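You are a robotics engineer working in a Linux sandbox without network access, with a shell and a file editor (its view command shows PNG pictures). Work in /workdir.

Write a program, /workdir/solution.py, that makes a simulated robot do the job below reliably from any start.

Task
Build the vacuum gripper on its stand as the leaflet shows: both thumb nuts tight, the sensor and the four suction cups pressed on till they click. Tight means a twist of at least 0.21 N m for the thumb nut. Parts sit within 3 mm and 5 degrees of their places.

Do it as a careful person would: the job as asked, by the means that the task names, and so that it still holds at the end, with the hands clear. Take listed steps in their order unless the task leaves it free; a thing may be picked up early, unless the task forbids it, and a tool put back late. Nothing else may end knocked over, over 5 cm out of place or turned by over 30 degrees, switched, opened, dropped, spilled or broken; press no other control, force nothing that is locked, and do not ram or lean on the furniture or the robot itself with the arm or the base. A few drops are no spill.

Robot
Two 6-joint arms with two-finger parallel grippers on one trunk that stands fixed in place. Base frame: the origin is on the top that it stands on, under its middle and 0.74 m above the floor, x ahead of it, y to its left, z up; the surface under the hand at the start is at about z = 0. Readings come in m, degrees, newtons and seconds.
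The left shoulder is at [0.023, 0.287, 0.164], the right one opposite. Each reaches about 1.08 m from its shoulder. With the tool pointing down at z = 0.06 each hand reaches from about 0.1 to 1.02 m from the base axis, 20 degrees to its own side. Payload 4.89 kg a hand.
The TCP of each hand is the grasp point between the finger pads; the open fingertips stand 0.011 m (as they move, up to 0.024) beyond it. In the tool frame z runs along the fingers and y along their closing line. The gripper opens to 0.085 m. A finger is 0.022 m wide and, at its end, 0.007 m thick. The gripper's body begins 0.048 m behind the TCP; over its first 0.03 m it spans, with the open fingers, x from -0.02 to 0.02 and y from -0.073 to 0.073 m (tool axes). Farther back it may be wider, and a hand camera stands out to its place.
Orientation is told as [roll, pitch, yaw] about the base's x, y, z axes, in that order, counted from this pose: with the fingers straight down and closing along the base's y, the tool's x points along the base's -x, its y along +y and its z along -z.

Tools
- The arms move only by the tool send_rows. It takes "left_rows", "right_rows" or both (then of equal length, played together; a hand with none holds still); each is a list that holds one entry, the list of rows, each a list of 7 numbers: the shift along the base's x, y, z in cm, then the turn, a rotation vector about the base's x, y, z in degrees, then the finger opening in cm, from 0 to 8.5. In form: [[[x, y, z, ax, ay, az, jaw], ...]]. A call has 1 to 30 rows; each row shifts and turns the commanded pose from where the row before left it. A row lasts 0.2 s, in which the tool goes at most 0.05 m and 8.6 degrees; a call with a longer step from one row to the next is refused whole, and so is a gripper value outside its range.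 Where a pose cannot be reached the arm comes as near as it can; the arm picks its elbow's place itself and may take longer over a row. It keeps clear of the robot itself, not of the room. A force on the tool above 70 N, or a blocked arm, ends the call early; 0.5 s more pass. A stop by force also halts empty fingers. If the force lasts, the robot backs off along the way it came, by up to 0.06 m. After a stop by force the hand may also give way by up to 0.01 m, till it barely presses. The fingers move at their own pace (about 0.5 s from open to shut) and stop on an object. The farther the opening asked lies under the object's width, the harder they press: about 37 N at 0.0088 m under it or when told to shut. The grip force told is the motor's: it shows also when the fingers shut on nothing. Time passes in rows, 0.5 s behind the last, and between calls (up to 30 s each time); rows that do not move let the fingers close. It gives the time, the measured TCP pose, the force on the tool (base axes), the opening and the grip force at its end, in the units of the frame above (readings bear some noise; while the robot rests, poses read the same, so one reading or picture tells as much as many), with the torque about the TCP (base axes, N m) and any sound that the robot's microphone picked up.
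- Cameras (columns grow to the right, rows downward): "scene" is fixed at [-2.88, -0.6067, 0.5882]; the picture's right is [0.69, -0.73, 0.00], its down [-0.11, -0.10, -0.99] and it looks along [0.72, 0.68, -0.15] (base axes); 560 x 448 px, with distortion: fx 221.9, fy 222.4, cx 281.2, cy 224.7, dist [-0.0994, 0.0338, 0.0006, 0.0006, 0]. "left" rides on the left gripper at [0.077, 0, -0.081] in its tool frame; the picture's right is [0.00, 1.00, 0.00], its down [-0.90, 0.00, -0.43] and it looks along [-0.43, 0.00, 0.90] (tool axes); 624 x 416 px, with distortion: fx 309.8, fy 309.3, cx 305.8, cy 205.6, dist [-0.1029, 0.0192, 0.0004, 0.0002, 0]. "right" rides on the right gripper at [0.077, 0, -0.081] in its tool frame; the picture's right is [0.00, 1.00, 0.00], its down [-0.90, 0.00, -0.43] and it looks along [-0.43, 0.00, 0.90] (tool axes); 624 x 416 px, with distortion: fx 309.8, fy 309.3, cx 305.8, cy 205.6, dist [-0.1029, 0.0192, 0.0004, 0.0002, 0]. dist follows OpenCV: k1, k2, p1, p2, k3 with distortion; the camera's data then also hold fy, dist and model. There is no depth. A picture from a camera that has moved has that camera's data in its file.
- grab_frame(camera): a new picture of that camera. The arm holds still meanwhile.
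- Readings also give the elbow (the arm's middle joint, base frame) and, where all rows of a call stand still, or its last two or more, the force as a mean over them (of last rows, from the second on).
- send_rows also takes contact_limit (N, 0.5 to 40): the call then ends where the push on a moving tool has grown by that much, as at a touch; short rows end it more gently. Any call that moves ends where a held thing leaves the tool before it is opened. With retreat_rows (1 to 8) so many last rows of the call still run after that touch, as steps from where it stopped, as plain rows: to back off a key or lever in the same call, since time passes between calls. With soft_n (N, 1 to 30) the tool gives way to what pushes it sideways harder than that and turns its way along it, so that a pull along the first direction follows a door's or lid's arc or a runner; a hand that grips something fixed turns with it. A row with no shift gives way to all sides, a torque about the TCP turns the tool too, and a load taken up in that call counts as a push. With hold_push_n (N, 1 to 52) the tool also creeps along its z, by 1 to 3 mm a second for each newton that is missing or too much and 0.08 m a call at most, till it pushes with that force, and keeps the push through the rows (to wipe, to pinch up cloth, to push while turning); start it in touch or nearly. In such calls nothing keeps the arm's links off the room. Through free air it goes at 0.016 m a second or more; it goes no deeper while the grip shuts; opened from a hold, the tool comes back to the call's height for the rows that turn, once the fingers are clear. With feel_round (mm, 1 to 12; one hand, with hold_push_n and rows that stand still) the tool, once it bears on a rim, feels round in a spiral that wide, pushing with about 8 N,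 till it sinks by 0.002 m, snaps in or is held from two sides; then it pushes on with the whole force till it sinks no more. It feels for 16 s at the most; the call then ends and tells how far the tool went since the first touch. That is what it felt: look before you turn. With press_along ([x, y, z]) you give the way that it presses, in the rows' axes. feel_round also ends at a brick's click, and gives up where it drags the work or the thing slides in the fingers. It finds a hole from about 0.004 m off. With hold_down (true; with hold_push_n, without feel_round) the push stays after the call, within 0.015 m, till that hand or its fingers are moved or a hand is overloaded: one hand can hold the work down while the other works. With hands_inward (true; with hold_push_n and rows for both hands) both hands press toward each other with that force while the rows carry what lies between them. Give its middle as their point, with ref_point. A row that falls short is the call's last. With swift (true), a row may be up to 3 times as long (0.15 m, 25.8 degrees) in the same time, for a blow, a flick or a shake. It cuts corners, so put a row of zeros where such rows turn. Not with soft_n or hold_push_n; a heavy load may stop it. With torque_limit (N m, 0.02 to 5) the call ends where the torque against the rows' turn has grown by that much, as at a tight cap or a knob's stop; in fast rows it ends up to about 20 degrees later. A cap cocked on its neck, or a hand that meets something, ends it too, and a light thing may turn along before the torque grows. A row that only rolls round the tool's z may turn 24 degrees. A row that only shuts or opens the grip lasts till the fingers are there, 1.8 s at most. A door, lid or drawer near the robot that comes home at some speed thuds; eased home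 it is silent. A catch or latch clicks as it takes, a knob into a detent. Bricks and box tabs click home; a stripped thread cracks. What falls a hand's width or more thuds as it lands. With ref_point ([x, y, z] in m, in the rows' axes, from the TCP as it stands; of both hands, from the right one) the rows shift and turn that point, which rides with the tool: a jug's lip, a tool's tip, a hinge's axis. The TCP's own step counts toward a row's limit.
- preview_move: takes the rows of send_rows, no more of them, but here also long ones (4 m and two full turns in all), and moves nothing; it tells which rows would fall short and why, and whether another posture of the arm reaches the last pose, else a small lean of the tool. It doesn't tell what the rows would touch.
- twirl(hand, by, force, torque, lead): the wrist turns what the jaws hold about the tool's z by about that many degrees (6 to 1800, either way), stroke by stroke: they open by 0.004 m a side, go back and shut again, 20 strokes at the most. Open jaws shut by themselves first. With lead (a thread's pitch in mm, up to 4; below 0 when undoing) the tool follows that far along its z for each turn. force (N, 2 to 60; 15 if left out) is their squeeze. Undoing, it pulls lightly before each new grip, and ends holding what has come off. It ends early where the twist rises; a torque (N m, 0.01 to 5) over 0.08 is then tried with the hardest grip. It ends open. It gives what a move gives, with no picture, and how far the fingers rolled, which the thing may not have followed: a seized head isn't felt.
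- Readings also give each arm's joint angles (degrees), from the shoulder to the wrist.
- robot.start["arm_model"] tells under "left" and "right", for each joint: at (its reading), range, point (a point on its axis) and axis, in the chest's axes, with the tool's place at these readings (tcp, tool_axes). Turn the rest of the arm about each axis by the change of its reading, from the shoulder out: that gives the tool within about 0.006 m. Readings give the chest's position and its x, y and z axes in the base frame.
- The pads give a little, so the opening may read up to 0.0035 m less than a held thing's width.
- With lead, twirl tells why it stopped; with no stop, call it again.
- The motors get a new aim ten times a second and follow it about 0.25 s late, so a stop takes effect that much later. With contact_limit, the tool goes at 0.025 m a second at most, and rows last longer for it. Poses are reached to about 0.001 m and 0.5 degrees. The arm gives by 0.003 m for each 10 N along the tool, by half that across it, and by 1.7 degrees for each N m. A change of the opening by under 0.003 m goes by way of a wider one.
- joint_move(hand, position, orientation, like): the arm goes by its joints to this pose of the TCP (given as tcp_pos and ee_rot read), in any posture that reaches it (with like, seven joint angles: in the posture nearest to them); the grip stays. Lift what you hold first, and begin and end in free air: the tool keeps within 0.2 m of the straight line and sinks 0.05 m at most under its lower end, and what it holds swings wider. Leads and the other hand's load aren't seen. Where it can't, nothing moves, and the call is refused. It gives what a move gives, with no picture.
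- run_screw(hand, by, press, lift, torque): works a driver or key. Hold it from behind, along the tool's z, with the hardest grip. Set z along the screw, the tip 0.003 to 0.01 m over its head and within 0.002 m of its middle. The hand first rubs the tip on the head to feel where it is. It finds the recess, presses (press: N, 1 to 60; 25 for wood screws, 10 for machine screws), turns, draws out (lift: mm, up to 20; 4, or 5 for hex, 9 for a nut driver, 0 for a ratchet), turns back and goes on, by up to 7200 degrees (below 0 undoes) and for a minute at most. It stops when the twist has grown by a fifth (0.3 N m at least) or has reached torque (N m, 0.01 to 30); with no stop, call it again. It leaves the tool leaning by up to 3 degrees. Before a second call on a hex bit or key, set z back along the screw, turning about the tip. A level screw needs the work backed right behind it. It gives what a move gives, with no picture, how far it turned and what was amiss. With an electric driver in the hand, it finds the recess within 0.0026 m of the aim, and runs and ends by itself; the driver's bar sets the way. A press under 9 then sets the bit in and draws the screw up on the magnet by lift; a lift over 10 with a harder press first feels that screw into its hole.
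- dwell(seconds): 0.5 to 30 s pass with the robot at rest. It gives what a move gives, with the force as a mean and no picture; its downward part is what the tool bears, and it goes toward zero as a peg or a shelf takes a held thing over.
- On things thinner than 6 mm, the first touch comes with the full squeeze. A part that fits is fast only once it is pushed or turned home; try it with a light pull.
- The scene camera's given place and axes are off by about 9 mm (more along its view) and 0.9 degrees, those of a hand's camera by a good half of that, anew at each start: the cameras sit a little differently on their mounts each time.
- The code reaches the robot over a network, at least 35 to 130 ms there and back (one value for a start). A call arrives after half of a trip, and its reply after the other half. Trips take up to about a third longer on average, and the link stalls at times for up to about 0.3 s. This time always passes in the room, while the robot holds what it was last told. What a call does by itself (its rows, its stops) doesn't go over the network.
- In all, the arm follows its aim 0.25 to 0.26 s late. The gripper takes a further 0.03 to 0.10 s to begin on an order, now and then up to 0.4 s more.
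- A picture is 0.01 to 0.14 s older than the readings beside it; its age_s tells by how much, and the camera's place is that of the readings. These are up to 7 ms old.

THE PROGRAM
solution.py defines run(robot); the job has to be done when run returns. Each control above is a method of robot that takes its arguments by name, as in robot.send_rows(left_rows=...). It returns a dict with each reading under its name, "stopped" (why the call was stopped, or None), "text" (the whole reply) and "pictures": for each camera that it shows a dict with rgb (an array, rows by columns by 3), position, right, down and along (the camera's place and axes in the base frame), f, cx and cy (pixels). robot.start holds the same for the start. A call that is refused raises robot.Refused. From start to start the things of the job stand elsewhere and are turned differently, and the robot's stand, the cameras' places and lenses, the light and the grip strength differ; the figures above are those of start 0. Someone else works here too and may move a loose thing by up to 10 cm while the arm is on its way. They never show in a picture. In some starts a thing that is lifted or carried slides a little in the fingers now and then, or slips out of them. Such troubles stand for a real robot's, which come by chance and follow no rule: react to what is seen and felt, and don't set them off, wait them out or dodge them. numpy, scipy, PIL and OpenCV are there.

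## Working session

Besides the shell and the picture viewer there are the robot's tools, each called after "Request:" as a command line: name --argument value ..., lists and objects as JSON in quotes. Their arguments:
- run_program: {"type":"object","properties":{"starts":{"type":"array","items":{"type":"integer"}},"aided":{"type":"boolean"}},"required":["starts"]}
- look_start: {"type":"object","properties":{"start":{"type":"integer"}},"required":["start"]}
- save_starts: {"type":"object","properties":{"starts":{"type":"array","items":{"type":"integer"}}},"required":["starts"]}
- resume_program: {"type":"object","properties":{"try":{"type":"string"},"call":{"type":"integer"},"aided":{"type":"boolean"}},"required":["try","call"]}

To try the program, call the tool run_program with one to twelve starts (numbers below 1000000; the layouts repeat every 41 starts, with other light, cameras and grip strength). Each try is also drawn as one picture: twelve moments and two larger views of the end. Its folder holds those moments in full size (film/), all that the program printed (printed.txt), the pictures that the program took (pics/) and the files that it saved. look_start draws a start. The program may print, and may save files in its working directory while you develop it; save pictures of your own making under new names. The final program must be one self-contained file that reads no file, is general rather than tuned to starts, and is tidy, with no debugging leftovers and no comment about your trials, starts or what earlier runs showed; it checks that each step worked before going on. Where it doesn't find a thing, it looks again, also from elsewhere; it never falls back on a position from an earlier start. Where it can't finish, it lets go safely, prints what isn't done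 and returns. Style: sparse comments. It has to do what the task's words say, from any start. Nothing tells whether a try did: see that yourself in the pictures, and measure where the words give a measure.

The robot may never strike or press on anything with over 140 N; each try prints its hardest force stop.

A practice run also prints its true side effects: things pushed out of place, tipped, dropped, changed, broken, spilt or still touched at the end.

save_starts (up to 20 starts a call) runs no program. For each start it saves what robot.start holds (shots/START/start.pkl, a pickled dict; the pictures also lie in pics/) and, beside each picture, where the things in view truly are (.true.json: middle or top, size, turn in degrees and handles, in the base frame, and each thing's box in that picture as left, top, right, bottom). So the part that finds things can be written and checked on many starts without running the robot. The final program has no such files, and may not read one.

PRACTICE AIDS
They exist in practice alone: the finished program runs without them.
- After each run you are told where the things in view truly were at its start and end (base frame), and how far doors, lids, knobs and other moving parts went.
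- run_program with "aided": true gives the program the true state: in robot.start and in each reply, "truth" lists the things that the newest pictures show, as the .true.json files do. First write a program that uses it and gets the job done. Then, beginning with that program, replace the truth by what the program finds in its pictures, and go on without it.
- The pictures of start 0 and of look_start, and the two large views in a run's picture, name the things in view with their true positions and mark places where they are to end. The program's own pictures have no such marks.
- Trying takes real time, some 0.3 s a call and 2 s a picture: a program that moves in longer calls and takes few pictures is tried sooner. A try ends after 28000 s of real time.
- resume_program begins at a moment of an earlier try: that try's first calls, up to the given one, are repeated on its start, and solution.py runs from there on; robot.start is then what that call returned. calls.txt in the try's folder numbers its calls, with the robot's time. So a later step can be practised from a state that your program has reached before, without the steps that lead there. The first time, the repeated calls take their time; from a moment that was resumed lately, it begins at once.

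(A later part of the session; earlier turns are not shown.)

Request:
run_program --starts '[24,25,26,27,28,29,30,31]'

```text
start 24: the program ran to its end; ended at 529 s after 176 calls; force stops 0; side effects: none; picture: runs/035_start24/film.png
truly, at the start (base frame, m): gripper frame middle [0.333, 0.227, 0.017], turned 172.0 degrees; thumb nut middle [0.392, -0.277, 0.01], turned 5.0 degrees; carton sensor middle [0.467, -0.332, 0.019], turned -138.0 degrees; suction cup middle [0.391, 0.052, 0.021], turned -107.0 degrees; suction cup middle [0.479, 0.004, 0.021], turned -14.0 degrees; leaflet middle [0.647, 0.02, 0.133], turned -96.0 degrees; sensor rest middle [0.4, -0.16, 0.007], turned -90.0 degrees; parts bin middle [0.675, -0.36, 0.038], turned -92.0 degrees
truly, at the end (base frame, m): gripper frame middle [0.295, 0.1, 0.063], turned 90.0 degrees; suction cup middle [0.391, 0.052, 0.021], turned -107.0 degrees; suction cup middle [0.128, 0.011, 0.021], turned -26.0 degrees; suction cup middle [0.246, -0.073, 0.021], turned 32.0 degrees; suction cup middle [0.479, 0.004, 0.021], turned -14.0 degrees
Trying again: no free way for the left arm.
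Trying again: no free way for the left arm.
Trying again: no free way for the left arm.
Trying again: no free way for the left arm.
Trying again: no free way for the left arm.
Trying again: no free way for the left arm.
Trying again: no free way for the left arm.
Trying again: no free way for the left arm.
Trying again: no free way for the left arm.
Stopped: no free way for the left arm. Not done: thumb nut 2, the sensor, suction cup 1, suction cup 2, suction cup 3, suction cup 4, the last look.

start 25: the program ran to its end; ended at 775 s after 282 calls; force stops 0; side effects: none; picture: runs/035_start25/film.png
truly, at the start (base frame, m): gripper frame middle [0.324, 0.251, 0.017], turned 166.0 degrees; carton sensor middle [0.432, -0.047, 0.019], turned 33.0 degrees; suction cup middle [0.384, -0.316, 0.021], turned 70.0 degrees; suction cup middle [0.524, -0.27, 0.021], turned -59.0 degrees; suction cup middle [0.407, 0.033, 0.021], turned 92.0 degrees; suction cup middle [0.049, -0.095, 0.021], turned 75.0 degrees; leaflet middle [0.603, 0.117, 0.133], turned -94.0 degrees; sensor rest middle [0.4, -0.21, 0.007], turned -90.0 degrees; parts bin middle [0.675, -0.41, 0.038], turned -92.0 degrees
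truly, at the end (base frame, m): gripper frame middle [0.295, 0.051, 0.063], turned 90.0 degrees; thumb nut middle [0.295, 0.0, 0.071], turned 27.0 degrees; thumb nut middle [0.295, 0.1, 0.071], turned -162.0 degrees; carton sensor middle [0.295, 0.051, 0.081], turned 63.0 degrees; suction cup middle [0.243, -0.054, 0.089], turned 115.0 degrees; suction cup middle [0.347, -0.054, 0.089], turned -44.0 degrees; suction cup middle [0.347, 0.156, 0.089], turned 61.0 degrees; suction cup middle [0.243, 0.156, 0.089], turned 75.0 degrees; leaflet middle [0.603, 0.117, 0.133], turned -94.0 degrees; sensor rest middle [0.4, -0.21, 0.007], turned -90.0 degrees
Trying again: the fingers did not close on the nut.
The vacuum gripper is built.

start 26: the program ran to its end; ended at 1027 s after 322 calls; force stops 0; side effects: none; picture: runs/035_start26/film.png
truly, at the start (base frame, m): gripper frame middle [0.398, 0.377, 0.017], turned 79.0 degrees; thumb nut middle [0.171, -0.377, 0.01], turned -120.0 degrees; thumb nut middle [0.231, -0.228, 0.01], turned 140.0 degrees; carton sensor middle [0.218, -0.309, 0.019], turned -63.0 degrees; suction cup middle [0.382, -0.1, 0.021], turned 146.0 degrees; suction cup middle [0.42, -0.357, 0.021], turned 161.0 degrees; suction cup middle [0.299, -0.32, 0.021], turned -119.0 degrees; leaflet middle [0.631, 0.004, 0.133], turned -79.0 degrees; parts bin middle [0.675, -0.46, 0.038], turned -92.0 degrees; parts bin middle [0.675, -0.6, 0.038], turned -87.0 degrees; sensor rest middle [0.4, -0.26, 0.007], turned -90.0 degrees
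truly, at the end (base frame, m): gripper frame middle [0.294, 0.0, 0.063], turned -90.0 degrees; thumb nut middle [0.171, -0.377, 0.01], turned -120.0 degrees; thumb nut middle [0.295, -0.05, 0.071], turned 81.0 degrees; carton sensor middle [0.218, -0.309, 0.019], turned -63.0 degrees; suction cup middle [0.166, -0.052, 0.021], turned -117.0 degrees; suction cup middle [0.426, -0.055, 0.021], turned 166.0 degrees; suction cup middle [0.42, -0.357, 0.021], turned 161.0 degrees; suction cup middle [0.299, -0.32, 0.021], turned -119.0 degrees; sensor rest middle [0.4, -0.26, 0.007], turned -90.0 degrees; parts bin middle [0.675, -0.46, 0.038], turned -92.0 degrees
Trying again: the nut cannot be reached.
Trying again: the nut cannot be reached.
Trying again: the nut cannot be reached.
Trying again: the nut cannot be reached.
Trying again: the nut cannot be reached.
Trying again: the nut cannot be reached.
Trying again: the nut cannot be reached.
Trying again: the nut cannot be reached.
Trying again: the nut cannot be reached.
Stopped: the nut cannot be reached. Not done: thumb nut 2, the sensor, suction cup 1, suction cup 2, suction cup 3, suction cup 4, the last look.

start 27: the program ran to its end; ended at 732 s after 256 calls; force stops 0; side effects: none; picture: runs/035_start27/film.png
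truly, at the start (base frame, m): gripper frame middle [0.285, 0.245, 0.017], turned 149.0 degrees; thumb nut middle [0.549, -0.311, 0.01], turned 144.0 degrees; carton sensor middle [0.253, -0.159, 0.019], turned 133.0 degrees; suction cup middle [0.413, -0.158, 0.021], turned -178.0 degrees; suction cup middle [0.247, -0.31, 0.021], turned -23.0 degrees; suction cup middle [0.323, -0.168, 0.021], turned 175.0 degrees; leaflet middle [0.608, 0.079, 0.133], turned -89.0 degrees; parts bin middle [0.675, -0.46, 0.038], turned -92.0 degrees; parts bin middle [0.675, -0.6, 0.038], turned -87.0 degrees; sensor rest middle [0.4, -0.26, 0.007], turned -90.0 degrees
truly, at the end (base frame, m): gripper frame middle [0.294, 0.001, 0.063], turned 90.0 degrees; thumb nut middle [0.295, 0.05, 0.071], turned 168.0 degrees; thumb nut middle [0.295, -0.05, 0.071], turned -153.0 degrees; carton sensor middle [0.294, 0.001, 0.081], turned 149.0 degrees; suction cup middle [0.347, -0.104, 0.089], turned -179.0 degrees; suction cup middle [0.346, 0.106, 0.089], turned -104.0 degrees; suction cup middle [0.242, 0.105, 0.089], turned -1.0 degrees; suction cup middle [0.243, -0.105, 0.089], turned 176.0 degrees; leaflet middle [0.608, 0.079, 0.133], turned -89.0 degrees; sensor rest middle [0.4, -0.26, 0.007], turned -90.0 degrees
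The vacuum gripper is built.

start 28: the program ran to its end; ended at 994 s after 380 calls; force stops 0; side effects: none; picture: runs/035_start28/film.png
truly, at the start (base frame, m): gripper frame middle [0.291, 0.425, 0.017], turned -102.0 degrees; carton sensor middle [0.402, -0.357, 0.019], turned -22.0 degrees; suction cup middle [0.452, -0.257, 0.021], turned 47.0 degrees; suction cup middle [0.532, -0.125, 0.021], turned 74.0 degrees; leaflet middle [0.649, 0.136, 0.133], turned -93.0 degrees; sensor rest middle [0.4, -0.11, 0.007], turned -90.0 degrees; parts bin middle [0.675, -0.31, 0.038], turned -92.0 degrees
truly, at the end (base frame, m): gripper frame middle [0.295, 0.151, 0.063], turned -90.0 degrees; thumb nut middle [0.295, 0.2, 0.071], turned 121.0 degrees; thumb nut middle [0.295, 0.1, 0.071], turned 142.0 degrees; carton sensor middle [0.295, 0.151, 0.081], turned 46.0 degrees; suction cup middle [0.243, 0.256, 0.089], turned -145.0 degrees; suction cup middle [0.347, 0.046, 0.089], turned 62.0 degrees; suction cup middle [0.243, 0.046, 0.089], turned -153.0 degrees; suction cup middle [0.347, 0.256, 0.089], turned 89.0 degrees; leaflet middle [0.649, 0.136, 0.133], turned -93.0 degrees; sensor rest middle [0.4, -0.11, 0.007], turned -90.0 degrees
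Trying again: the nut does not lie as it did.
Trying again: the frame slipped out of the fingers.
Trying again: the sensor slipped out of the fingers.
The vacuum gripper is built.

start 29: the program ran to its end; ended at 823 s after 315 calls; force stops 0; side effects: none; picture: runs/035_start29/film.png
truly, at the start (base frame, m): gripper frame middle [0.198, 0.118, 0.017], turned 52.0 degrees; thumb nut middle [0.373, -0.552, 0.01], turned -96.0 degrees; thumb nut middle [0.404, -0.2, 0.01], turned -42.0 degrees; carton sensor middle [0.193, -0.48, 0.019], turned 143.0 degrees; suction cup middle [0.378, 0.063, 0.021], turned 73.0 degrees; suction cup middle [0.492, -0.226, 0.021], turned -144.0 degrees; suction cup middle [0.399, -0.476, 0.021], turned 146.0 degrees; leaflet middle [0.654, -0.016, 0.133], turned -89.0 degrees; sensor rest middle [0.4, -0.36, 0.007], turned -90.0 degrees
truly, at the end (base frame, m): gripper frame middle [0.295, -0.1, 0.063], turned 90.0 degrees; thumb nut middle [0.295, -0.15, 0.071], turned 23.0 degrees; thumb nut middle [0.295, -0.05, 0.071], turned -38.0 degrees; carton sensor middle [0.295, -0.1, 0.081], turned -148.0 degrees; suction cup middle [0.347, 0.005, 0.089], turned 92.0 degrees; suction cup middle [0.243, 0.005, 0.089], turned -89.0 degrees; suction cup middle [0.243, -0.205, 0.089], turned 138.0 degrees; suction cup middle [0.347, -0.205, 0.089], turned -169.0 degrees; sensor rest middle [0.4, -0.36, 0.007], turned -90.0 degrees; leaflet middle [0.654, -0.016, 0.133], turned -89.0 degrees
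Trying again: the fingers did not close on the nut.
The vacuum gripper is built.

start 30: the program ran to its end; ended at 993 s after 563 calls; force stops 10, the hardest at 80 N; side effects: none; picture: runs/035_start30/film.png
truly, at the start (base frame, m): gripper frame middle [0.299, -0.522, 0.017], turned -106.0 degrees; thumb nut middle [0.132, -0.139, 0.01], turned 88.0 degrees; thumb nut middle [0.042, 0.084, 0.01], turned -91.0 degrees; carton sensor middle [0.22, 0.154, 0.019], turned -179.0 degrees; suction cup middle [0.407, 0.105, 0.021], turned 31.0 degrees; suction cup middle [0.359, -0.108, 0.021], turned -25.0 degrees; suction cup middle [0.177, -0.015, 0.021], turned -34.0 degrees; suction cup middle [0.052, -0.191, 0.021], turned 140.0 degrees
truly, at the end (base frame, m): gripper frame middle [0.299, -0.522, 0.017], turned -106.0 degrees; thumb nut middle [0.132, -0.139, 0.01], turned 88.0 degrees; thumb nut middle [0.042, 0.084, 0.01], turned -91.0 degrees; carton sensor middle [0.22, 0.154, 0.019], turned -179.0 degrees; suction cup middle [0.407, 0.105, 0.021], turned 31.0 degrees; suction cup middle [0.359, -0.108, 0.021], turned -25.0 degrees; suction cup middle [0.177, -0.015, 0.021], turned -34.0 degrees; suction cup middle [0.052, -0.191, 0.021], turned 140.0 degrees; sensor rest middle [0.1, 0.06, 0.007], turned 90.0 degrees; leaflet middle [-0.144, -0.303, 0.133], turned 90.0 degrees
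Trying again: the right hand was stopped (stopped in row 12 (right hand): the force on the tool passed its limit at 78 N (the readings are from after the stop); the commanded pose is now the measured one).
Trying again: the right hand was stopped (stopped in row 12 (right hand): the force on the tool passed its limit at 80 N (the readings are from after the stop); the commanded pose is now the measured one).
Trying again: the right hand was stopped (stopped in row 12 (right hand): the force on the tool passed its limit at 70 N (the readings are from after the stop); the commanded pose is now the measured one).
Trying again: the right hand was stopped (stopped in row 12 (right hand): the force on the tool passed its limit at 79 N (the readings are from after the stop); the commanded pose is now the measured one).
Trying again: the right hand was stopped (stopped in row 12 (right hand): the force on the tool passed its limit at 78 N (the readings are from after the stop); the commanded pose is now the measured one).
Trying again: the right hand was stopped (stopped in row 12 (right hand): the force on the tool passed its limit at 80 N (the readings are from after the stop); the commanded pose is now the measured one).
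Trying again: the right hand was stopped (stopped in row 12 (right hand): the force on the tool passed its limit at 76 N (the readings are from after the stop); the commanded pose is now the measured one).
Trying again: the right hand was stopped (stopped in row 12 (right hand): the force on the tool passed its limit at 79 N (the readings are from after the stop); the commanded pose is now the measured one).
Trying again: the right hand was stopped (stopped in row 12 (right hand): the force on the tool passed its limit at 79 N (the readings are from after the stop); the commanded pose is now the measured one).
Stopped: the right hand was stopped (stopped in row 12 (right hand): the force on the tool passed its limit at 75 N (the readings are from after the stop); the commanded pose is now the measured one). Not done: finding the stand and the parts, the frame, thumb nut 1, thumb nut 2, the sensor, suction cup 1, suction cup 2, suction cup 3, suction cup 4, the last look.

start 31: the program ran to its end; ended at 1026 s after 398 calls; force stops 0; side effects: none; picture: runs/035_start31/film.png
truly, at the start (base frame, m): gripper frame middle [0.288, 0.412, 0.017], turned -126.0 degrees; thumb nut middle [0.357, -0.214, 0.01], turned 7.0 degrees; thumb nut middle [0.483, -0.095, 0.01], turned 63.0 degrees; suction cup middle [0.315, -0.304, 0.021], turned -115.0 degrees; suction cup middle [0.293, -0.045, 0.021], turned 24.0 degrees; suction cup middle [0.442, 0.072, 0.021], turned -123.0 degrees; leaflet middle [0.633, 0.202, 0.133], turned -97.0 degrees; sensor rest middle [0.4, -0.11, 0.007], turned -90.0 degrees; parts bin middle [0.675, -0.31, 0.038], turned -92.0 degrees
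truly, at the end (base frame, m): gripper frame middle [0.294, 0.15, 0.063], turned -90.0 degrees; thumb nut middle [0.295, 0.1, 0.071], turned 53.0 degrees; thumb nut middle [0.295, 0.2, 0.071], turned -90.0 degrees; carton sensor middle [0.294, 0.15, 0.081], turned 81.0 degrees; suction cup middle [0.242, 0.045, 0.089], turned 33.0 degrees; suction cup middle [0.242, 0.255, 0.089], turned -175.0 degrees; suction cup middle [0.346, 0.045, 0.089], turned -6.0 degrees; suction cup middle [0.346, 0.255, 0.089], turned -93.0 degrees; leaflet middle [0.633, 0.202, 0.133], turned -97.0 degrees; sensor rest middle [0.4, -0.11, 0.007], turned -90.0 degrees
Trying again: the nut slipped out of the fingers.
Trying again: the nut does not lie as it did.
Trying again: the nut slipped out of the fingers.
The vacuum gripper is built.
```

```bash
cd /workdir && sed -n 900,1300p solution.py
```

```text
    def body(self, hand, joints=None):
        """The spheres of an arm that stands still."""
        joints = self.joints(hand) if joints is None else joints
        centres, radii = self.arms[hand].balls(joints, self.tool_balls(self.width(hand), self.loads[hand]))
        return centres[0], radii

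    def clearances(self, hand, joints, tool_balls, blocks, parked=None):
        """For rows of joint angles: the gap to the room, and the gap to the robot beyond what it must keep."""
        centres, radii = self.arms[hand].balls(joints, tool_balls)
        own = gap(centres[:, Arm.OUTER], radii[Arm.OUTER], centres[:, Arm.INNER], radii[Arm.INNER])
        table = (centres[..., 2] - radii)[:, Arm.WRIST_AND_PALM].min(1)
        centres, radii = centres[:, 3:], radii[3:]
        other = gap(centres, radii, *self.body(self.other(hand), parked))
        mast = gap(centres, radii, MAST[:, :3], MAST[:, 3])
        return ((block_distance(centres, blocks) - radii).min(1),
                np.min([own - 0.04, other - 0.048, mast - 0.008, table - 0.004], 0))

    def follow(self, hand, poses, jaw=None, rest=0, **options):
        """Leads the tool through poses that lie a row apart; gives the reason of a stop."""
        if jaw is not None:
            self.jaws[hand] = jaw
        steps = [a.step_to(b) for a, b in zip([self.tool(hand)] + poses, poses)] + [np.zeros(6)] * rest
        rows = [[*map(float, np.r_[100 * s[:3], np.degrees(s[3:])]), 100 * self.jaws[hand]] for s in steps]
        for i in range(0, len(rows), 30):
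            stopped = self.call("send_rows", **{hand + "_rows": [rows[i:i + 30]]}, **options)
            load = self.loads[hand]
            if load and self.width(hand) < 0.4 * span(load.kind, load.pose):
                self.loads[hand] = None
                self.lost = Thing(load.kind, flat(*self.tool(hand).p[:2]))
                raise Trouble(f"the {load.kind} slipped out of the fingers")
            if stopped:
                return stopped
        return None

    def line(self, hand, goal, stride=0.025, **options):
        start = self.tool(hand)
        step = start.step_to(goal)
        count = int(max(np.linalg.norm(step[:3]) / stride, np.linalg.norm(step[3:]) / 0.1)) + 1
        return self.follow(hand, [start.stepped(step * (i + 1) / count) for i in range(count)], **options)

    def shift(self, hand, height, stride=0.025, **options):
        return self.line(hand, self.tool(hand).raised(height), stride, **options)

    def set_jaws(self, hand, opening):
        self.follow(hand, [], jaw=opening, rest=1)

    def expect(self, hand, goal, stopped):
        miss = self.tool(hand).step_to(goal)
        if stopped:
            raise Trouble(f"the {hand} hand was stopped ({stopped})")
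        if np.linalg.norm(miss[:3]) > 0.008 or np.linalg.norm(miss[3:]) > 0.06:
            raise NoWay(f"the {hand} hand did not arrive")

    def reach(self, hand, goal, stride=0.025, **options):
        self.expect(hand, goal, self.line(hand, goal, stride, **options))

    def settle(self, hand, goal, tolerance=0.0004):
        for _ in range(6):
            self.reach(hand, goal, rest=2)
            miss = self.tool(hand).step_to(goal)
            if np.hypot(*miss[:2]) < tolerance and np.linalg.norm(miss[3:]) < 15 * tolerance:
                return

    def sweep(self, hand, a, b):
        """Joint angles from a to b, a row apart."""
        _, tcp, axes = self.arms[hand].links(np.linspace(a, b, 9))
        travel = np.linalg.norm(np.diff(tcp, axis=0), axis=1).max() / 0.035
        twist = Rotation.from_matrix(axes[1:] @ axes[:-1].transpose(0, 2, 1)).magnitude().max() / 0.125
        return np.linspace(a, b, int(max(8 * travel, 8 * twist, abs(b - a).max() / 0.14)) + 2)[1:]

    def route(self, hand, goal, opening, thorough=False):
        """A free way through joint space, from a roadmap whose edges are checked as they are needed."""
        arm, start = self.arms[hand], self.joints(hand)
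        balls, blocks = self.tool_balls(opening, self.loads[hand]), self.blocks()
        ends = np.array(self.clearances(hand, np.array([start, goal]), balls, blocks))
        needed = np.minimum(ends.min(1) - 0.002, (0.02, 0.015))[:, None]

        def free(joints):
            return (np.array(self.clearances(hand, joints, balls, blocks)) > needed).all(0)

        vias = [arm.solve(arm.pose(q).raised(h)) for q in (start, goal) for h in (0.06, 0.14, 0.24)]
        for _ in range(60):
            swing, _, _, _, _, roll = start + self.random.uniform(-0.2, 1.2, 6) * (goal - start)
            shoulder, forearm = self.random.uniform((-0.4, 1.4), (0.5, 2.0))
            vias.append([swing + self.random.normal(0, 0.15), shoulder, forearm - shoulder, forearm, np.pi / 2, roll])
        if thorough:
            spreads = np.linspace(0.1, 0.5, 50)
            vias += [q + self.random.normal(0, spread, 6) for q in (start, goal) for spread in spreads]
        vias = np.clip([q for q in vias if q is not None], *arm.limits.T)
        nodes = np.vstack([start, goal, vias[free(vias)]])
        costs = np.linalg.norm((nodes[:, None] - nodes) * [2, 2, 2, 1, 1, 0.5], axis=-1) + 0.1
        checked = set()
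        for _ in range(600):
            lengths, before = shortest_path(costs, indices=0, return_predecessors=True)
            if np.isinf(lengths[1]):
                break
            edges, node = [], 1
            while node:
                edges.insert(0, (before[node], node))
                node = before[node]
            for a, b in edges:
                if (a, b) not in checked:
                    if not free(np.vstack([self.sweep(hand, nodes[a], nodes[b]), (nodes[a] + nodes[b]) / 2])).all():
                        costs[a, b] = costs[b, a] = 0
                        break
                    checked.add((a, b))
            else:
                return np.vstack([self.sweep(hand, nodes[a], nodes[b]) for a, b in edges])
        if thorough:
            raise NoWay(f"no free way for the {hand} arm")
        return self.route(hand, goal, opening, thorough=True)

    def travel(self, hand, goal, jaw=None):
        arm = self.arms[hand]
        joints = arm.solve(goal)
        if joints is None:
            raise NoWay(f"the {hand} hand cannot reach there")
        path = self.route(hand, joints, max(self.width(hand), jaw or 0))
        _, tcp, axes = arm.links(path)
        error = arm.pose(self.joints(hand)).step_to(self.tool(hand))
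        poses = [Pose(p, R).stepped(error * f) for p, R, f in zip(tcp, axes, np.linspace(1, 0, len(path) + 1)[1:])]
        self.expect(hand, goal, self.follow(hand, poses, jaw=jaw, rest=1))

    def parks(self, hand):
        """The free resting places of an arm, its present one first."""
        room = self.clearances(hand, np.array(PARKS), gripper_balls(OPEN), self.blocks())[0]
        return sorted((park for park, space in zip(PARKS, room) if space > 0.02),
                      key=lambda park: abs(park - self.joints(hand)).max() > 0.05)

    def park(self, hand, joints):
        if abs(self.joints(hand) - joints).max() > 0.05:
            self.travel(hand, self.arms[hand].pose(joints))

    def go(self, stance, height=0.0, jaw=None):
        """Parks the idle arm and brings the other one over the stance."""
        idle = self.other(stance.hand)
        try:
            self.park(idle, stance.park)
        except NoWay:
            self.park(stance.hand, self.parks(stance.hand)[0])
            self.park(idle, stance.park)
        self.travel(stance.hand, stance.pose.backed(height), jaw)

    def stances(self, hands, options, blocks, heights=(0.0,), margin=0.002, jaw=OPEN):
        """Of the options (a pose of the tool and its load) those that can be taken and left, the best first."""
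        found = []
        parks = {hand: self.parks(self.other(hand)) for hand in hands}
        for hand, (pose, load) in product(hands, options):
            joints = [self.arms[hand].solve(pose.backed(h)) for h in heights]
            if any(q is None for q in joints):
                continue
            joints = np.array(joints)
            opening = opening_for(load.kind, load.pose) if load else jaw
            for rank, park in enumerate(parks[hand]):
                room, robot = (c.min() for c in self.clearances(hand, joints, gripper_balls(opening), blocks[1:], park))
                if load and room >= margin:
                    laden = self.clearances(hand, joints[np.array(heights) > 0.05], self.tool_balls(opening, load),
                                            blocks, park)
                    room, robot = min(room, laden[0].min()), min(robot, laden[1].min())
                if room < margin:
                    break
                if robot > 0:
                    cost = (0.6 * rank - 100 * min(room, 0.02) - 50 * min(robot, 0.03) + 0.25 * abs(joints[0, 5])
                            + 2 * abs(apart(pose.p, self.arms[hand].base) - 0.45) + 3 * (1 + pose.R[2, 2]))
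                    cost += 2 * sum(h == hand and (abs(p.step_to(pose)) < [0.03] * 3 + [0.5] * 3).all()
                                    for h, p in self.misses)
                    found.append(Stance(cost, hand, pose, load, park))
                    break
        return sorted(found, key=first)

    def look(self, hand, at_load=False):
        picture = self.robot.grab_frame(camera=hand)["pictures"][hand]
        own, other = self.body(hand), self.body(self.other(hand))
        if at_load:
            own = [part[:len(Arm.RADII) + len(gripper_balls(0))] for part in own]
        return View(picture, self.mounts[hand],
                    (np.vstack([own[0], other[0], MAST[:, :3]]), np.r_[own[1], other[1], MAST[:, 3]]))


# ---------------------------------------------------------------- finding things

# How far the table reaches from the stand. Behind it is a wall.
TABLE_BEFORE, TABLE_BEHIND, TABLE_BESIDE = 0.33, 0.45, 0.67
LOOKOUT_HEIGHT = 0.42
LOOKOUTS = [("left", 0.42, 0.42), ("left", 0.28, 0.14), ("left", 0.46, 0.1),
            ("right", 0.46, -0.16), ("right", 0.26, -0.16), ("right", 0.42, -0.5)]
MORE_LOOKOUTS = [("right", 0.25, -0.68), ("right", 0.17, -0.12), ("right", 0.5, -0.35), ("right", 0.3, 0.05),
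                 ("left", 0.17, 0.12), ("left", 0.3, -0.15), ("left", 0.25, 0.68), ("left", 0.5, 0.25)]
# Each shot is a turn from the easiest yaw, a lean, a distance and a place across the picture.
CALIBRATION_SHOTS = [(-85, 10, 0.24, 0), (0, 20, 0.27, 0.5), (0, 0, 0.2, 0), (0, 20, 0.27, -0.5),
                     (85, 10, 0.24, 0), (45, 25, 0.34, 0)]
FRAME_SHOTS = [(-50, 15, 0.26, 0), (50, 15, 0.26, 0)]
SEARCH_SHOTS = [(-70, -12, 0.25, 0), (0, 19, 0.25, 0), (0, 45, 0.28, 0), (70, -12, 0.25, 0)]


class Surveyor(Cell):
    """Keeps the list of the things on the table."""

    def __init__(self, robot):
        super().__init__(robot)
        self.bare = np.zeros(GRID.shape[:2], bool)
        self.stand = self.frame = None
        self.cameras = {hand: self.tool(hand).inverse() @ camera_of(robot.start["pictures"][hand]) for hand in HANDS}

    def loose(self, kind=None):
        return [t for t in self.things if t.loose and kind in (None, t.kind)]

    def on_table(self, point, margin=0.0):
        x, y = point[:2] - self.stand.pose.p[:2]
        return min(TABLE_BEFORE + x, TABLE_BEHIND - x, TABLE_BESIDE - abs(y)) > margin

    def nearest_hands(self, point):
        return sorted(HANDS, key=lambda hand: apart(self.tool(hand).p, point))

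    def sightings(self, view):
        """The small things in a picture, without look-alikes on the leaflet, the stand or the frame."""
        cover = self.furniture + [b for t in self.things if t.kind == "frame" or not t.loose or t.pose.p[2] > 0.001
                                  for b in blocks_of(t.kind, t.pose)]
        return [seen for seen in find_small(view) if in_sight(seen.pose.p + 0.012 * UP, view.camera().p, cover)]

    def evidence(self, view, kind, without=None):
        others = [t for t in self.things if t is not without]
        return view.evidence(kind, self.clutter(without),
                             [b for b in self.furniture if b[-1] > 0.02]
                             + [b for t in others if t.kind == kind for b in blocks_of(kind, t.pose)])

    def note(self, view):
        """Brings the list of loose things up to date."""
        self.bare |= view.from_above(["table"], 0.0)[0] > 0.5
        height = view.camera().p[2]
        for thing in self.loose():
            spot = circle(*middle_of(thing.kind, thing.pose), 0.008, 12)[0]
            if height < 0.35 and thing.pose.upright and view.sample(["table"], spot)[0].mean() > 0.9:
                self.things.remove(thing)
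        for seen in self.sightings(view):
            known = [t for t in self.loose(seen.kind) if apart(middle_of(t.kind, t.pose), seen.pose.p) < 0.035]
            if not known and seen.kind in SHAPES and self.on_table(seen.pose.p):
                self.things.append(Thing(seen.kind, seen.pose, seen.score - height))
            elif known and seen.score - height > known[0].score:
                known[0].pose, known[0].score = seen.pose, seen.score - height

    def look_by(self, hand, poses, margin):
        """A picture from the first of the poses that the hand can take, if any."""
        for pose in poses:
            for stance in self.stances([hand], [(pose, None)], self.blocks(), margin=margin):
                with suppress(NoWay):
                    self.go(stance, jaw=OPEN)
                    self.follow(hand, [], rest=1)
                    return [self.look(hand)]
        return []

    def look_from(self, hand, x, y):
        place = [min(x, self.wall - 0.2), y, LOOKOUT_HEIGHT]
        yaws = np.radians([0, 30, -30, 60, -60, 90, -90])
        return self.look_by(hand, [Pose(place, tool_rotation(yaw, 0.4)) for yaw in yaws], 0.03)

    def views_of(self, hand, point, shots, screens=(TABLE,)):
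        """Pictures of a point that the screens do not hide."""
        arm, camera, views = self.arms[hand], self.cameras[hand], []
        easy = np.arctan2(*(point - arm.base)[1::-1]) - 0.3 * arm.mirror[1]
        for yaw, lean, distance, across in shots:
            turns = [tool_rotation(easy + np.radians(yaw) + extra, np.radians(lean))
                     for extra in (0, 0.4, -0.4, 0.8, -0.8)]
            poses = [Pose(point - R @ camera(distance * np.array([across, -0.12, 1])), R) for R in turns]
            views += self.look_by(hand, [pose for pose in poses if in_sight(point, pose(camera.p), screens)], 0.015)
        return views

    def survey(self):
        for hand in HANDS:
            self.shift(hand, max(LOOKOUT_HEIGHT - self.tool(hand).p[2], 0), jaw=OPEN)
        views = []
        for spots in (LOOKOUTS, MORE_LOOKOUTS):
            views += [view for spot in spots for view in self.look_from(*spot)]
            stand = find_stand(views)
            if stand.score > 0.7 and find_leaflet(views).score > 0.65:
                break
        if stand.score <= 0.7:
            raise Trouble("the stand is not in sight")
        self.furniture = find_furniture(views)
        self.stand = Thing("stand", stand.pose, loose=False)
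        self.things = [self.stand]
        self.wall = stand.pose.p[0] + TABLE_BEHIND
        nearest = min(views, key=lambda view: apart(view.camera().p, stand.pose.p))
        self.stand.pose = locate(nearest, "stand", stand.pose, 0.018, np.radians(np.arange(0, 180, 5)))[0]
        for hand in HANDS[::-1]:
            self.calibrate_camera(hand)
        self.furniture = find_furniture(views)
        for view in views:
            self.furniture += [b for s in self.sightings(view) if s.kind == "rest" for b in blocks_of("rest", s.pose)]
        frame = find_frame(views)
        if frame.score > 0.5:
            self.things.append(Thing("frame", frame.pose))
        for view in views:
            self.note(view)

    def calibrate_camera(self, hand):
        views = self.views_of(hand, self.stand.pose.p + DISC_TOP * UP, CALIBRATION_SHOTS)
        self.mounts[hand][:] = 0
        fits = [(view, *locate(view, "stand", self.stand.pose, 0.022, np.radians([-4, 0, 4]))) for view in views]
        fits = [fit for fit in fits if fit[2] > 0.3]
        if len(fits) < 3:
            raise Trouble("too few clear views of the stand")
        pose, support = calibrate([fit[0] for fit in fits], [fit[1] for fit in fits], "stand")
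        if support < 0.6:
            raise Trouble("the views of the stand disagree")
        if self.stand.score:
            pose = pose.stepped(pose.step_to(self.stand.pose) / 2)
        self.stand.pose, self.stand.score = pose, support

    def levels_near(self, point):
        """The heights at which a part may have come to lie."""
        tops = {"stand": (PLATE_TOP, DISC_TOP), "frame": (BAR_TOP, CUP_SEAT + 0.001)}
        return [0.0] + [t.pose.p[2] + top for t in self.things for top in tops.get(t.kind, ())
                        if block_distance(np.r_[point[:2], t.pose.p[2] + top], blocks_of(t.kind, t.pose)) < 0.05]

    def examine(self, kind, point, former=None):
        """Looks at a place from several sides; gives the views, and the part's pose if it lies there."""
        views, screens = [], self.clutter(former)
        while not in_sight(point, point + 0.2 * UP, screens):
            point = point + 0.005 * UP
        for hand in self.nearest_hands(point):
            if len(views) < 3:
                views += self.views_of(hand, point, SEARCH_SHOTS, screens)
        if former in self.things:
            self.things.remove(former)
        if not views:
            return views, None
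        evidence = [self.evidence(view, kind) for view in views]
        pose = find_fallen(views, evidence, kind, point, self.levels_near(point))
        found = self.on_table(middle_of(kind, pose)) and stands_out(views, evidence, kind, pose)
        if kind == "nut":
            near = middle_of(kind, pose) if found else point
            lying, support = find_flat_nut(views, near, self.levels_near(near), screens)
            if support > 0.58:
                return views, lying
        return views, pose if found else None

    def search(self, kind, former=None):
        """Looks for a part that is not on the list: where it last was, all over the table, then on the stand."""
        places = [middle_of(kind, former.pose)] if former else []
        queue, spots = list(places), LOOKOUTS[::-1] + MORE_LOOKOUTS
        on_stand = [self.stand.pose([x, 0, DISC_TOP]) for x in (0, -0.09, 0.09)]
        while queue or on_stand:
            if spots and not queue:
                views = self.look_from(*spots.pop(0))
            else:
                views, pose = self.examine(kind, (queue or on_stand).pop(0), former)
                if pose:
                    self.things.append(Thing(kind, pose, 2.0))
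                if pose or sum(t.kind == kind for t in self.things) >= SHAPES[kind].count:
                    return
            for view in views:
                for point in find_patches(view, self.evidence(view, kind), kind, self.on_table):
                    if len(places) < 12 and all(apart(point, place) > 0.035 for place in places):
                        places.append(point)
                        queue.append(point)


# ---------------------------------------------------------------- picking up and putting down

YAWS = np.radians(np.arange(-180, 180, 15))
LEANS = np.radians([0, 20, -20, 33, -29, 45, -37, -45, 54, 62])
LIFTS = (0.0, 0.03, 0.06, HOVER)


class Handler(Surveyor):
    """Moves loose parts."""

    def __init__(self, robot):
        super().__init__(robot)
        self.first_sight = None  # the held part's picture and pose when it was gripped
        self.used_spots = []

    def grasps(self, thing, hands, blocks, leans=(0.0,), ending=0, rough=False):
        """Stances for gripping a part so that it can be set down upright (ending 0), on its side (1) or anyhow (2).

        Rough grasps are off the part's middle and may be askew."""
        kind, pose = thing.kind, thing.pose
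        yaws = YAWS[::12] if kind == "frame" else YAWS[::6] if way_up(pose) == 1 and not rough else YAWS
        offsets = SHAPES[kind].radius * np.array([-0.4, 0.4] if rough else [0])
        tools = [grasp_of(kind, pose, *choice) for choice in product(yaws, leans, offsets)]
        options = [(tool, Thing(kind, tool.inverse() @ pose)) for tool in tools]
        return self.stances(hands, [(tool, load) for tool, load in options
                                    if any(way_up(rest) <= ending for rest in rests(kind, load.pose))], blocks, LIFTS)

    def useful_grasps(self, thing, hands, blocks):
        """Grasps that bring a part a step nearer to its place."""
        if way_up(thing.pose):
            return self.grasps(thing, HANDS, blocks, LEANS, way_up(thing.pose) - 1)
        return self.grasps(thing, hands, blocks)

    def any_grasps(self, thing):
        blocks = self.blocks(thing)
        if way_up(thing.pose):
            stances = self.useful_grasps(thing, HANDS, blocks) or self.grasps(thing, HANDS, blocks, LEANS, 2)
        else:
            stances = self.grasps(thing, HANDS, blocks, LEANS[:6]) or self.grasps(thing, HANDS, blocks, LEANS[6:])
        return stances or self.grasps(thing, HANDS, blocks, LEANS, 2, rough=True)

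    def placings(self, hands, load, seat, *without):
        """The stances in which a hand with this load sets it on a seat."""
```

```bash
cd /workdir && sed -n 1300,1719p solution.py
```

```text
        """The stances in which a hand with this load sets it on a seat."""
        middle = Pose(middle_of(load.kind, seat))
        tool = middle.inverse() @ seat @ load.pose.inverse()
        yaws = YAWS[::12] if load.kind == "frame" else YAWS
        options = [(middle @ flat(0, 0, yaw) @ tool, load) for yaw in yaws]
        return self.stances(hands, options, self.blocks(*without), LIFTS)

    def measure(self, hand, thing, spread):
        """Looks at a loose part from above; gives how far it lies from where it was thought to be."""
        view = self.look(hand)
        kind, before = thing.kind, thing.pose
        self.note(view)
        if thing.pose.upright:
            turns = np.radians([-6, -3, 0, 3, 6]) if kind == "frame" and spread > 0.01 else (0.0,)
            pose, support = locate(view, kind, thing.pose, spread, turns)
            good = support > max(0.5, locate(view, kind, overturned(kind, pose), 0.006)[1] if kind == "nut" else 0)
        else:
            pose, support = before, silhouette_score([view], [self.evidence(view, kind, thing)], kind, before)
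            good = support > -0.4
        if not good or thing not in self.things:
            self.lost = thing
            raise Trouble(f"the {kind} does not lie as it did")
        thing.pose, thing.score = pose, 2.0
        return apart(before.p, pose.p)

    def hover(self, thing, plan):
        """Brings a hand over a part by the best stance that plan gives; gives that hand and its future load."""
        for _ in range(3):
            stances = plan(thing)
            if not stances:
                raise Trouble(f"the {thing.kind} cannot be reached")
            _, hand, pose, load, park = stances[0]
            self.misses.append((hand, pose))
            self.go(stances[0], HOVER, OPEN if thing.kind == "frame" else opening_for(load.kind, load.pose))
            self.measure(hand, thing, 0.014)
            stances = self.stances([hand], [(thing.pose @ load.pose.inverse(), load)], self.blocks(thing), LIFTS)
            if stances and stances[0].park is park:
                return hand, load
        raise Trouble(f"no room for the fingers round the {thing.kind}")

    def grip(self, thing, plan):
        hand, load = self.hover(thing, plan)
        kind, grip, opening = thing.kind, load.pose.inverse(), opening_for(load.kind, load.pose)
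        self.reach(hand, (thing.pose @ grip).backed(0.055), jaw=opening, rest=2)
        if self.measure(hand, thing, 0.005) > 0.004:
            raise Trouble(f"the {kind} has moved")
        goal = thing.pose @ grip
        self.lost = thing  # until it is safe in the hand
        self.reach(hand, goal.backed(0.04))
        self.reach(hand, goal, 0.005, rest=1, contact_limit=6)
        self.set_jaws(hand, 0)
        least, most = (-0.004, 0.004) if thing.pose.upright else (-0.013, 0.01)
        if not least < self.width(hand) - span(kind, load.pose) < most:
            self.set_jaws(hand, opening)
            raise Trouble(f"the fingers did not close on the {kind}")
        held = self.tool(hand).inverse() @ thing.pose
        held.p[1] = load.pose.p[1]
        self.things.remove(thing)
        self.lost, self.loads[hand] = None, Thing(kind, held)
        self.bare |= block_distance(np.dstack([GRID, 0 * self.bare]), blocks_of(kind, thing.pose)) < 0.02
        self.misses.clear()
        self.first_sight = self.look_at_load(hand), held
        return hand

    def pick(self, thing, plan):
        hand = self.grip(thing, plan)
        start = self.tool(hand)
        if thing.pose.p[2] > DISC_TOP:
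            self.reach(hand, start.backed(0.015), 0.002, contact_limit=20)
        self.reach(hand, start.backed(HOVER), 0.02)
        return hand

    def look_at_load(self, hand):
        """A view in the tool's axes."""
        view = self.look(hand, at_load=True)
        view.given = self.cameras[hand]
        return view

    def check_grip(self, hand):
        """Allows for a part that has slid down in the fingers."""
        load, (view, held) = self.loads[hand], self.first_sight
        slide, agreement = find_slide(view, self.look_at_load(hand), load.kind, held)
        if not agreement > 0.28 or load.kind == "nut" and slide > 0.009:
            raise Trouble(f"the {load.kind} has shifted in the fingers")
        load.pose = held @ Pose(-slide * UP)

    def let_go(self, hand, pose, loose):
        load, self.loads[hand] = self.loads[hand], None
        thing = Thing(load.kind, pose, loose=loose)
        self.things.append(thing)
        self.set_jaws(hand, opening_for(load.kind, load.pose))
        self.withdraw(hand)
        return thing

    def withdraw(self, hand):
        start = self.tool(hand)
        self.follow(hand, [start.backed(d) for d in (0.005, 0.012, 0.022, 0.035, 0.05, 0.07, 0.095, HOVER)])

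    def shadow(self, height=0.0):
        """The part of the table that the mounted frame covers."""
        return blocks_of("frame", self.stand.pose.raised(height))

    def free_spots(self, kind, near):
        """Poses on the bare table with room for the fingers, the nearest first."""
        large = kind == "frame"
        balls = balls_of(kind)
        places = GRID[::8, ::8].reshape(-1, 2)
        places = [place for place in places if place[0] > 0.17 and self.on_table(place, 0.15)]
        spots = [flat(*place, yaw) for place in places for yaw in (np.arange(0, np.pi, np.pi / 6) if large else [0])
                 if min(apart(place, arm.base) for arm in self.arms.values()) > 0.29]
        points = np.array([spot(balls[:, :3]) for spot in spots])
        room = block_distance(points, self.clutter() + ([] if large else self.shadow())) - balls[:, 3]
        bare = mean_over(self.bare.astype(np.float32), kernel(lambda x, y: np.hypot(x, y) < 0.04, 0.04))
        bare = map_coordinates(bare, np.moveaxis((points[..., :2] - GRID[0, 0]) / CELL, -1, 0), order=0)
        free = (room.min(1) > (0.02 if large else 0.043)) & (bare.min(1) > 0.95)
        return sorted(compress(spots, free), key=lambda spot: (
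            apart(spot.p, near) + 0.1 * sum(apart(spot.p, used) < 0.05 for used in self.used_spots)))

    def resting_stances(self, hand, takers):
        """Stances that set the held part on a free spot, as upright as may be and ready for one of the takers."""
        load = self.loads[hand]
        kind = load.kind
        blocks = self.blocks() + ([] if kind == "frame" else self.shadow(DISC_TOP))
        for rest, spot in product(rests(kind, load.pose, -0.002), self.free_spots(kind, self.tool(hand).p)[:150]):
            twists = [0.0] if rest.upright else [-0.25, 0.25]
            for stance in self.placings([hand], load, spot @ rest)[:1 if rest.upright else 6]:
                own = spot.inverse() @ stance.pose @ load.pose
                if not takers or all(self.useful_grasps(Thing(kind, spot @ flat(0, 0, twist) @ own), takers, blocks)
                                     for twist in twists):
                    yield spot.p, stance
                    break

    def put_down(self, hand, takers=HANDS):
        load = self.loads[hand]
        for spot, stance in self.resting_stances(hand, takers):
            self.used_spots.append(spot)
            self.go(stance, HOVER)
            self.note(self.look(hand))
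            if any(apart(other.p, spot) < CELL for other in self.free_spots(load.kind, spot)):
                break
        else:
            raise Trouble(f"no free spot for the {load.kind}")
        self.reach(hand, stance.pose.raised(0.04))
        self.shift(hand, -0.046, 0.002, contact_limit=4)
        thing = self.let_go(hand, stance.pose @ load.pose, loose=True)
        if not thing.pose.upright:
            self.search(load.kind, thing)

    def pushes(self, thing):
        """Stances from which the shut fingers can push a part toward free ground, each with its stroke."""
        middle, points = middle_of(thing.kind, thing.pose), points_of(thing.kind, thing.pose)
        blocks, balls = self.blocks(thing), gripper_balls(0)
        tools = [Pose((points[:, 2].min() + z) * UP, tool_rotation(yaw, lean)).backed(0.018)
                 for z, yaw, lean in product((0.015, 0.023), YAWS[::2], LEANS)]
        centres = np.array([tool(balls[:, :3]) for tool in tools])
        ways = [np.linspace(0, length, 5)[:, None] * turn(yaw)[:, 0] for yaw in YAWS for length in (0.06, 0.025)]
        ways.sort(key=lambda way: self.random.normal(0, 0.01) - block_distance(middle + way[-1], blocks[1:]))
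        for way in ways:
            room = block_distance(middle + way, blocks[1:])
            if room.min() < min(room[0], SHAPES[thing.kind].radius) - 0.003:
                continue
            ahead = way[-1] / np.linalg.norm(way[-1])
            behind = middle * [1, 1, 0] - ahead * (((middle - points) @ ahead).max() + 0.0145)
            free = np.all([(block_distance(centres + behind + shift, blocks[1:]) - balls[:, 3]).min(1) > 0.001
                           for shift in way], 0)
            options = [(tool.shifted(behind), None) for tool in compress(tools, free)]
            for stance in self.stances(HANDS, options, self.blocks(), LIFTS, margin=0.001, jaw=0):
                if self.stances([stance.hand], [(stance.pose.shifted(way[-1]), None)], blocks, margin=0.001, jaw=0):
                    yield stance, way[-1]

    def push_out(self, thing):
        """Pushes a part out of a corner in which it cannot be gripped."""
        for stance, stroke in self.pushes(thing):
            self.misses.append((stance.hand, stance.pose))
            self.go(stance, HOVER, 0)
            self.lost = thing
            self.reach(stance.hand, stance.pose.backed(0.04))
            self.reach(stance.hand, stance.pose, 0.005, contact_limit=6)
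            self.line(stance.hand, stance.pose.shifted(stroke), 0.003, contact_limit=6)
            thing.pose = thing.pose.shifted(0.8 * (self.tool(stance.hand).p - stance.pose.p))
            self.reach(stance.hand, stance.pose, 0.01)
            self.withdraw(stance.hand)
            self.lost = None
            return self.search(thing.kind, thing)
        self.lost = thing
        raise Trouble(f"the {thing.kind} cannot be reached")

    def make_room(self):
        """Moves the parts away that lie on the stand or where the frame will cover them."""
        shadow = self.shadow() + blocks_of("stand", self.stand.pose)
        for _ in range(6):
            middles = {t: middle_of(t.kind, t.pose) for t in self.loose() if t.kind != "frame"}
            inside = [t for t, (x, y, z) in middles.items() if (self.frame is None or z > DISC_TOP)
                      and block_distance(np.array([x, y, 0.01]), shadow) < SHAPES[t.kind].radius + 0.022]
            thing = next((t for t in inside if self.any_grasps(t)), None)
            if thing is None:
                return
            self.put_down(self.pick(thing, self.any_grasps))

    def fetch(self, kind, seat):
        """Gets a part into a hand that can set it on the seat."""
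        def plan(thing):
            return self.grasps(thing, takers, self.blocks(thing))

        for _ in range(5):
            if not self.loose(kind):
                self.search(kind)
            self.make_room()
            parts = self.loose(kind)
            if not parts:
                raise Trouble(f"no loose {kind} is in sight")
            load = Thing(kind, grasp_of(kind, flat(0, 0)).inverse())
            takers = [hand for hand in HANDS if self.placings([hand], load, seat, *parts)]
            if not takers:
                raise Trouble(f"the place of the {kind} is out of reach")
            ready = [(stance.cost, part) for part in parts if part.pose.upright for stance in plan(part)]
            if ready:
                return self.pick(min(ready, key=first)[1], plan)
            self.random.shuffle(parts)
            neighbours = [t for t in self.loose() if t.kind != kind
                          and block_distance(points_of(t.kind, t.pose), blocks_of(kind, parts[0].pose)).min() < 0.04]
            part = next((part for part in parts + neighbours if self.any_grasps(part)), None)
            if part is None:
                self.push_out(parts[0])
                continue
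            hand = self.pick(part, self.any_grasps)
            load = self.loads[hand]
            if load.kind == "frame" and abs(load.pose.inverse().p[0]) < 0.025 and self.placings([hand], load, seat):
                return hand
            self.put_down(hand, takers)
        raise Trouble(f"the {kind} cannot be gripped as it is needed")


# ---------------------------------------------------------------- the job

NUT_TORQUE, NUT_LEAD, NUT_TRAVEL = 0.3, 1.25, 0.0072
PRESS, PULL, TRIES = 18, 13, 10


class Job(Handler):
    def bring(self, kind, seat, entry):
        """Holds a part just over its entry, or where it has fallen in. Gives the hand and its pose when seated."""
        for part in self.loose(kind):
            if kind != "frame" and part.pose.upright and np.linalg.norm((part.pose.p - seat.p) * [3, 3, 1]) < 0.015:
                hand = self.grip(part, lambda part: self.grasps(part, HANDS, self.blocks(part)))
                return hand, self.tool(hand).raised(seat.p[2] - part.pose.p[2])
        hand = self.fetch(kind, seat)
        load = self.loads[hand]
        stances = self.placings([hand], load, seat)
        if not stances:
            raise Trouble(f"no way to set the {kind} in its place")
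        seated = stances[0].pose @ load.pose
        self.go(stances[0], 0.09)
        self.reach(hand, stances[0].pose.raised(entry + 0.025), rest=1)
        self.check_grip(hand)
        goal = seated @ load.pose.inverse()
        self.settle(hand, goal.raised(entry + 0.004))
        return hand, goal

    def over(self, hand, goal):
        return self.tool(hand).p[2] - goal.p[2]

    def lower(self, hand, goal, force):
        """Goes down until the push has grown by the force; gives how high over the goal it ends."""
        self.shift(hand, goal.p[2] - 0.003 - 0.0003 * force - self.tool(hand).p[2], 0.001, contact_limit=force)
        return self.over(hand, goal)

    def feel(self, hand, goal, force):
        """Feels round for the hole and pushes the part into it."""
        self.follow(hand, [], rest=3, hold_push_n=force, feel_round=4, press_along=[0, 0, -1])
        return self.over(hand, goal)

    def mount_frame(self):
        seat = self.stand.pose.raised(DISC_TOP)
        hand, goal = self.bring("frame", seat, STUD_TOP - DISC_TOP)
        for twist in (0, 0.025, -0.025):
            if twist:
                self.shift(hand, goal.p[2] + 0.029 - self.tool(hand).p[2], 0.004)
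                self.settle(hand, goal.stepped(np.array([0, 0, 0.028, 0, 0, twist])))
            if self.lower(hand, goal, 8) < 0.007 or self.feel(hand, goal, 15) < 0.007:
                break
        else:
            raise Trouble("the frame did not go over the studs")
        self.frame = self.let_go(hand, seat, loose=False)

    def twirl(self, hand, goal, sign):
        """Turns a nut on (sign 1) or off (sign -1); tells whether it came tight."""
        for _ in range(4):
            stopped = self.call("twirl", hand=hand, by=1440 * sign, force=15, lead=NUT_LEAD * sign,
                                **({"torque": NUT_TORQUE} if sign > 0 else {}))
            if stopped or not -0.003 < self.over(hand, goal) < 0.011:
                break
        return "torque" in (stopped or "")

    def screw_nut(self, x):
        seat = (self.stand.pose @ flat(x, 0)).raised(DISC_TOP + BAR_TOP)
        hand, goal = self.bring("nut", seat, STUD_TOP - DISC_TOP - BAR_TOP)
        self.lower(hand, goal, 4)
        if not 0.004 < self.feel(hand, goal, 10) < 0.012:
            raise Trouble("the nut did not meet the stud")
        goal = self.tool(hand).raised(-NUT_TRAVEL)
        if not self.twirl(hand, goal, 1) or self.over(hand, goal) > 0.002:
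            self.twirl(hand, goal, -1)
            self.set_jaws(hand, 0)
            raise Trouble("the nut did not come tight on the frame")
        self.let_go(hand, seat, loose=False)

    def measure_frame(self):
        views = []
        for hand in self.nearest_hands(self.frame.pose.p):
            views = views or self.views_of(hand, self.frame.pose.p + BAR_TOP * UP, FRAME_SHOTS)
        if not views:
            raise Trouble("no free view of the frame")
        pose, support = refine(views, "frame", self.frame.pose, FLAT, (4, 2, 1.5))
        if support < 0.45:
            raise Trouble("the frame does not lie on the stand as it should")
        self.frame.pose, self.frame.score = pose, support

    def clicked(self):
        heard = " ".join(self.sounds)
        return heard.rfind("snap") > heard.rfind("pop")

    def press_on(self, kind, seat, entry):
        hand, goal = self.bring(kind, seat, entry)
        self.sounds.clear()
        if self.lower(hand, goal, 5) > 0.004 and not self.clicked():
            self.feel(hand, goal, 10)
        if not self.clicked():
            self.lower(hand, goal, PRESS)
        if not self.clicked():
            if not self.shift(hand, 0.012, 0.0006, contact_limit=PULL):
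                raise Trouble(f"the {kind} did not click home")
            self.lower(hand, goal, 10)
        self.let_go(hand, seat, loose=False)

    def press_sensor(self):
        if not self.frame.score:
            self.measure_frame()
        self.press_on("sensor", self.frame.pose.raised(BAR_TOP), SOCKET_TOP - BAR_TOP)

    def press_cup(self, number):
        """The barb nearest to an arm's base comes last, since its cup may stand in the shoulder's way."""
        seats = sorted((self.frame.pose @ flat(x, y, z=CUP_SEAT) for x, y in BARBS),
                       key=lambda seat: -min(apart(seat.p, arm.base) for arm in self.arms.values()))
        self.press_on("cup", seats[number], BARB_TOP - CUP_SEAT)

    def check_result(self):
        doubtful = [t for t in self.things if not t.loose and t.kind in SHAPES]
        for hand, yaw in product(self.nearest_hands(self.frame.pose.p), (0, 60, -60)):
            for view in self.views_of(hand, self.frame.pose.p + BARB_TOP * UP, [(yaw, 15, 0.3, 0)]):
                fits = [(t, *locate(view, t.kind, t.pose, 0.005)) for t in doubtful]
                doubtful = [t for t, pose, support in fits if support < 0.5 or apart(pose.p, t.pose.p) > 0.003]
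            if not doubtful:
                return
        raise Trouble(f"the {doubtful[0].kind} is not seen in its place")

    def recover(self):
        """Lifts the hands from whatever they were at."""
        for hand in HANDS:
            with suppress(Trouble):
                self.follow(hand, [], rest=2)
            with suppress(Trouble):
                tool, load = self.tool(hand), self.loads[hand]
                lift = max(0.16 - tool.p[2], 0)
                if not load:
                    self.set_jaws(hand, min(max(self.width(hand) + 0.012, self.jaws[hand]), OPEN))
                    self.line(hand, tool.backed(lift), 0.005, contact_limit=25)
                elif self.shift(hand, lift, 0.005, contact_limit=25) and self.loads[hand]:
                    self.lost = self.let_go(hand, tool @ load.pose, loose=True)

    def regroup(self):
        """Empties the hands and finds what has been lost."""
        for hand in HANDS:
            if self.loads[hand]:
                self.put_down(hand)
        if self.lost:
            self.search(self.lost.kind, self.lost)
            self.lost = None

    def attempt(self, step, *arguments):
        for tries_left in range(TRIES)[::-1]:
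            try:
                self.regroup()
                return step(*arguments)
            except Trouble as trouble:
                self.recover()
                if not tries_left:
                    raise
                print(f"Trying again: {trouble}.")

    def steps(self):
        return ([("finding the stand and the parts", self.survey), ("the frame", self.mount_frame)]
                + [(f"thumb nut {i}", self.screw_nut, x) for i, x in enumerate((-STUD_X, STUD_X), 1)]
                + [("the sensor", self.press_sensor)]
                + [(f"suction cup {i + 1}", self.press_cup, i) for i in range(len(BARBS))]
                + [("the last look", self.check_result)])

    def stand_back(self):
        for hand in HANDS:
            with suppress(Trouble):
                if self.loads[hand]:
                    self.put_down(hand, takers=())
            with suppress(Trouble):
                if self.loads[hand]:
                    self.shift(hand, -self.tool(hand).p[2], 0.004, contact_limit=4)
                    self.let_go(hand, self.tool(hand) @ self.loads[hand].pose, loose=True)
        self.recover()


def run(robot):
    job = Job(robot)
    steps = job.steps()
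    try:
        while steps:
            job.attempt(*steps[0][1:])
            steps.pop(0)
        print("The vacuum gripper is built.")
    except Trouble as trouble:
        print(f"Stopped: {trouble}. Not done: {', '.join(step[0] for step in steps)}.")
    job.stand_back()
```

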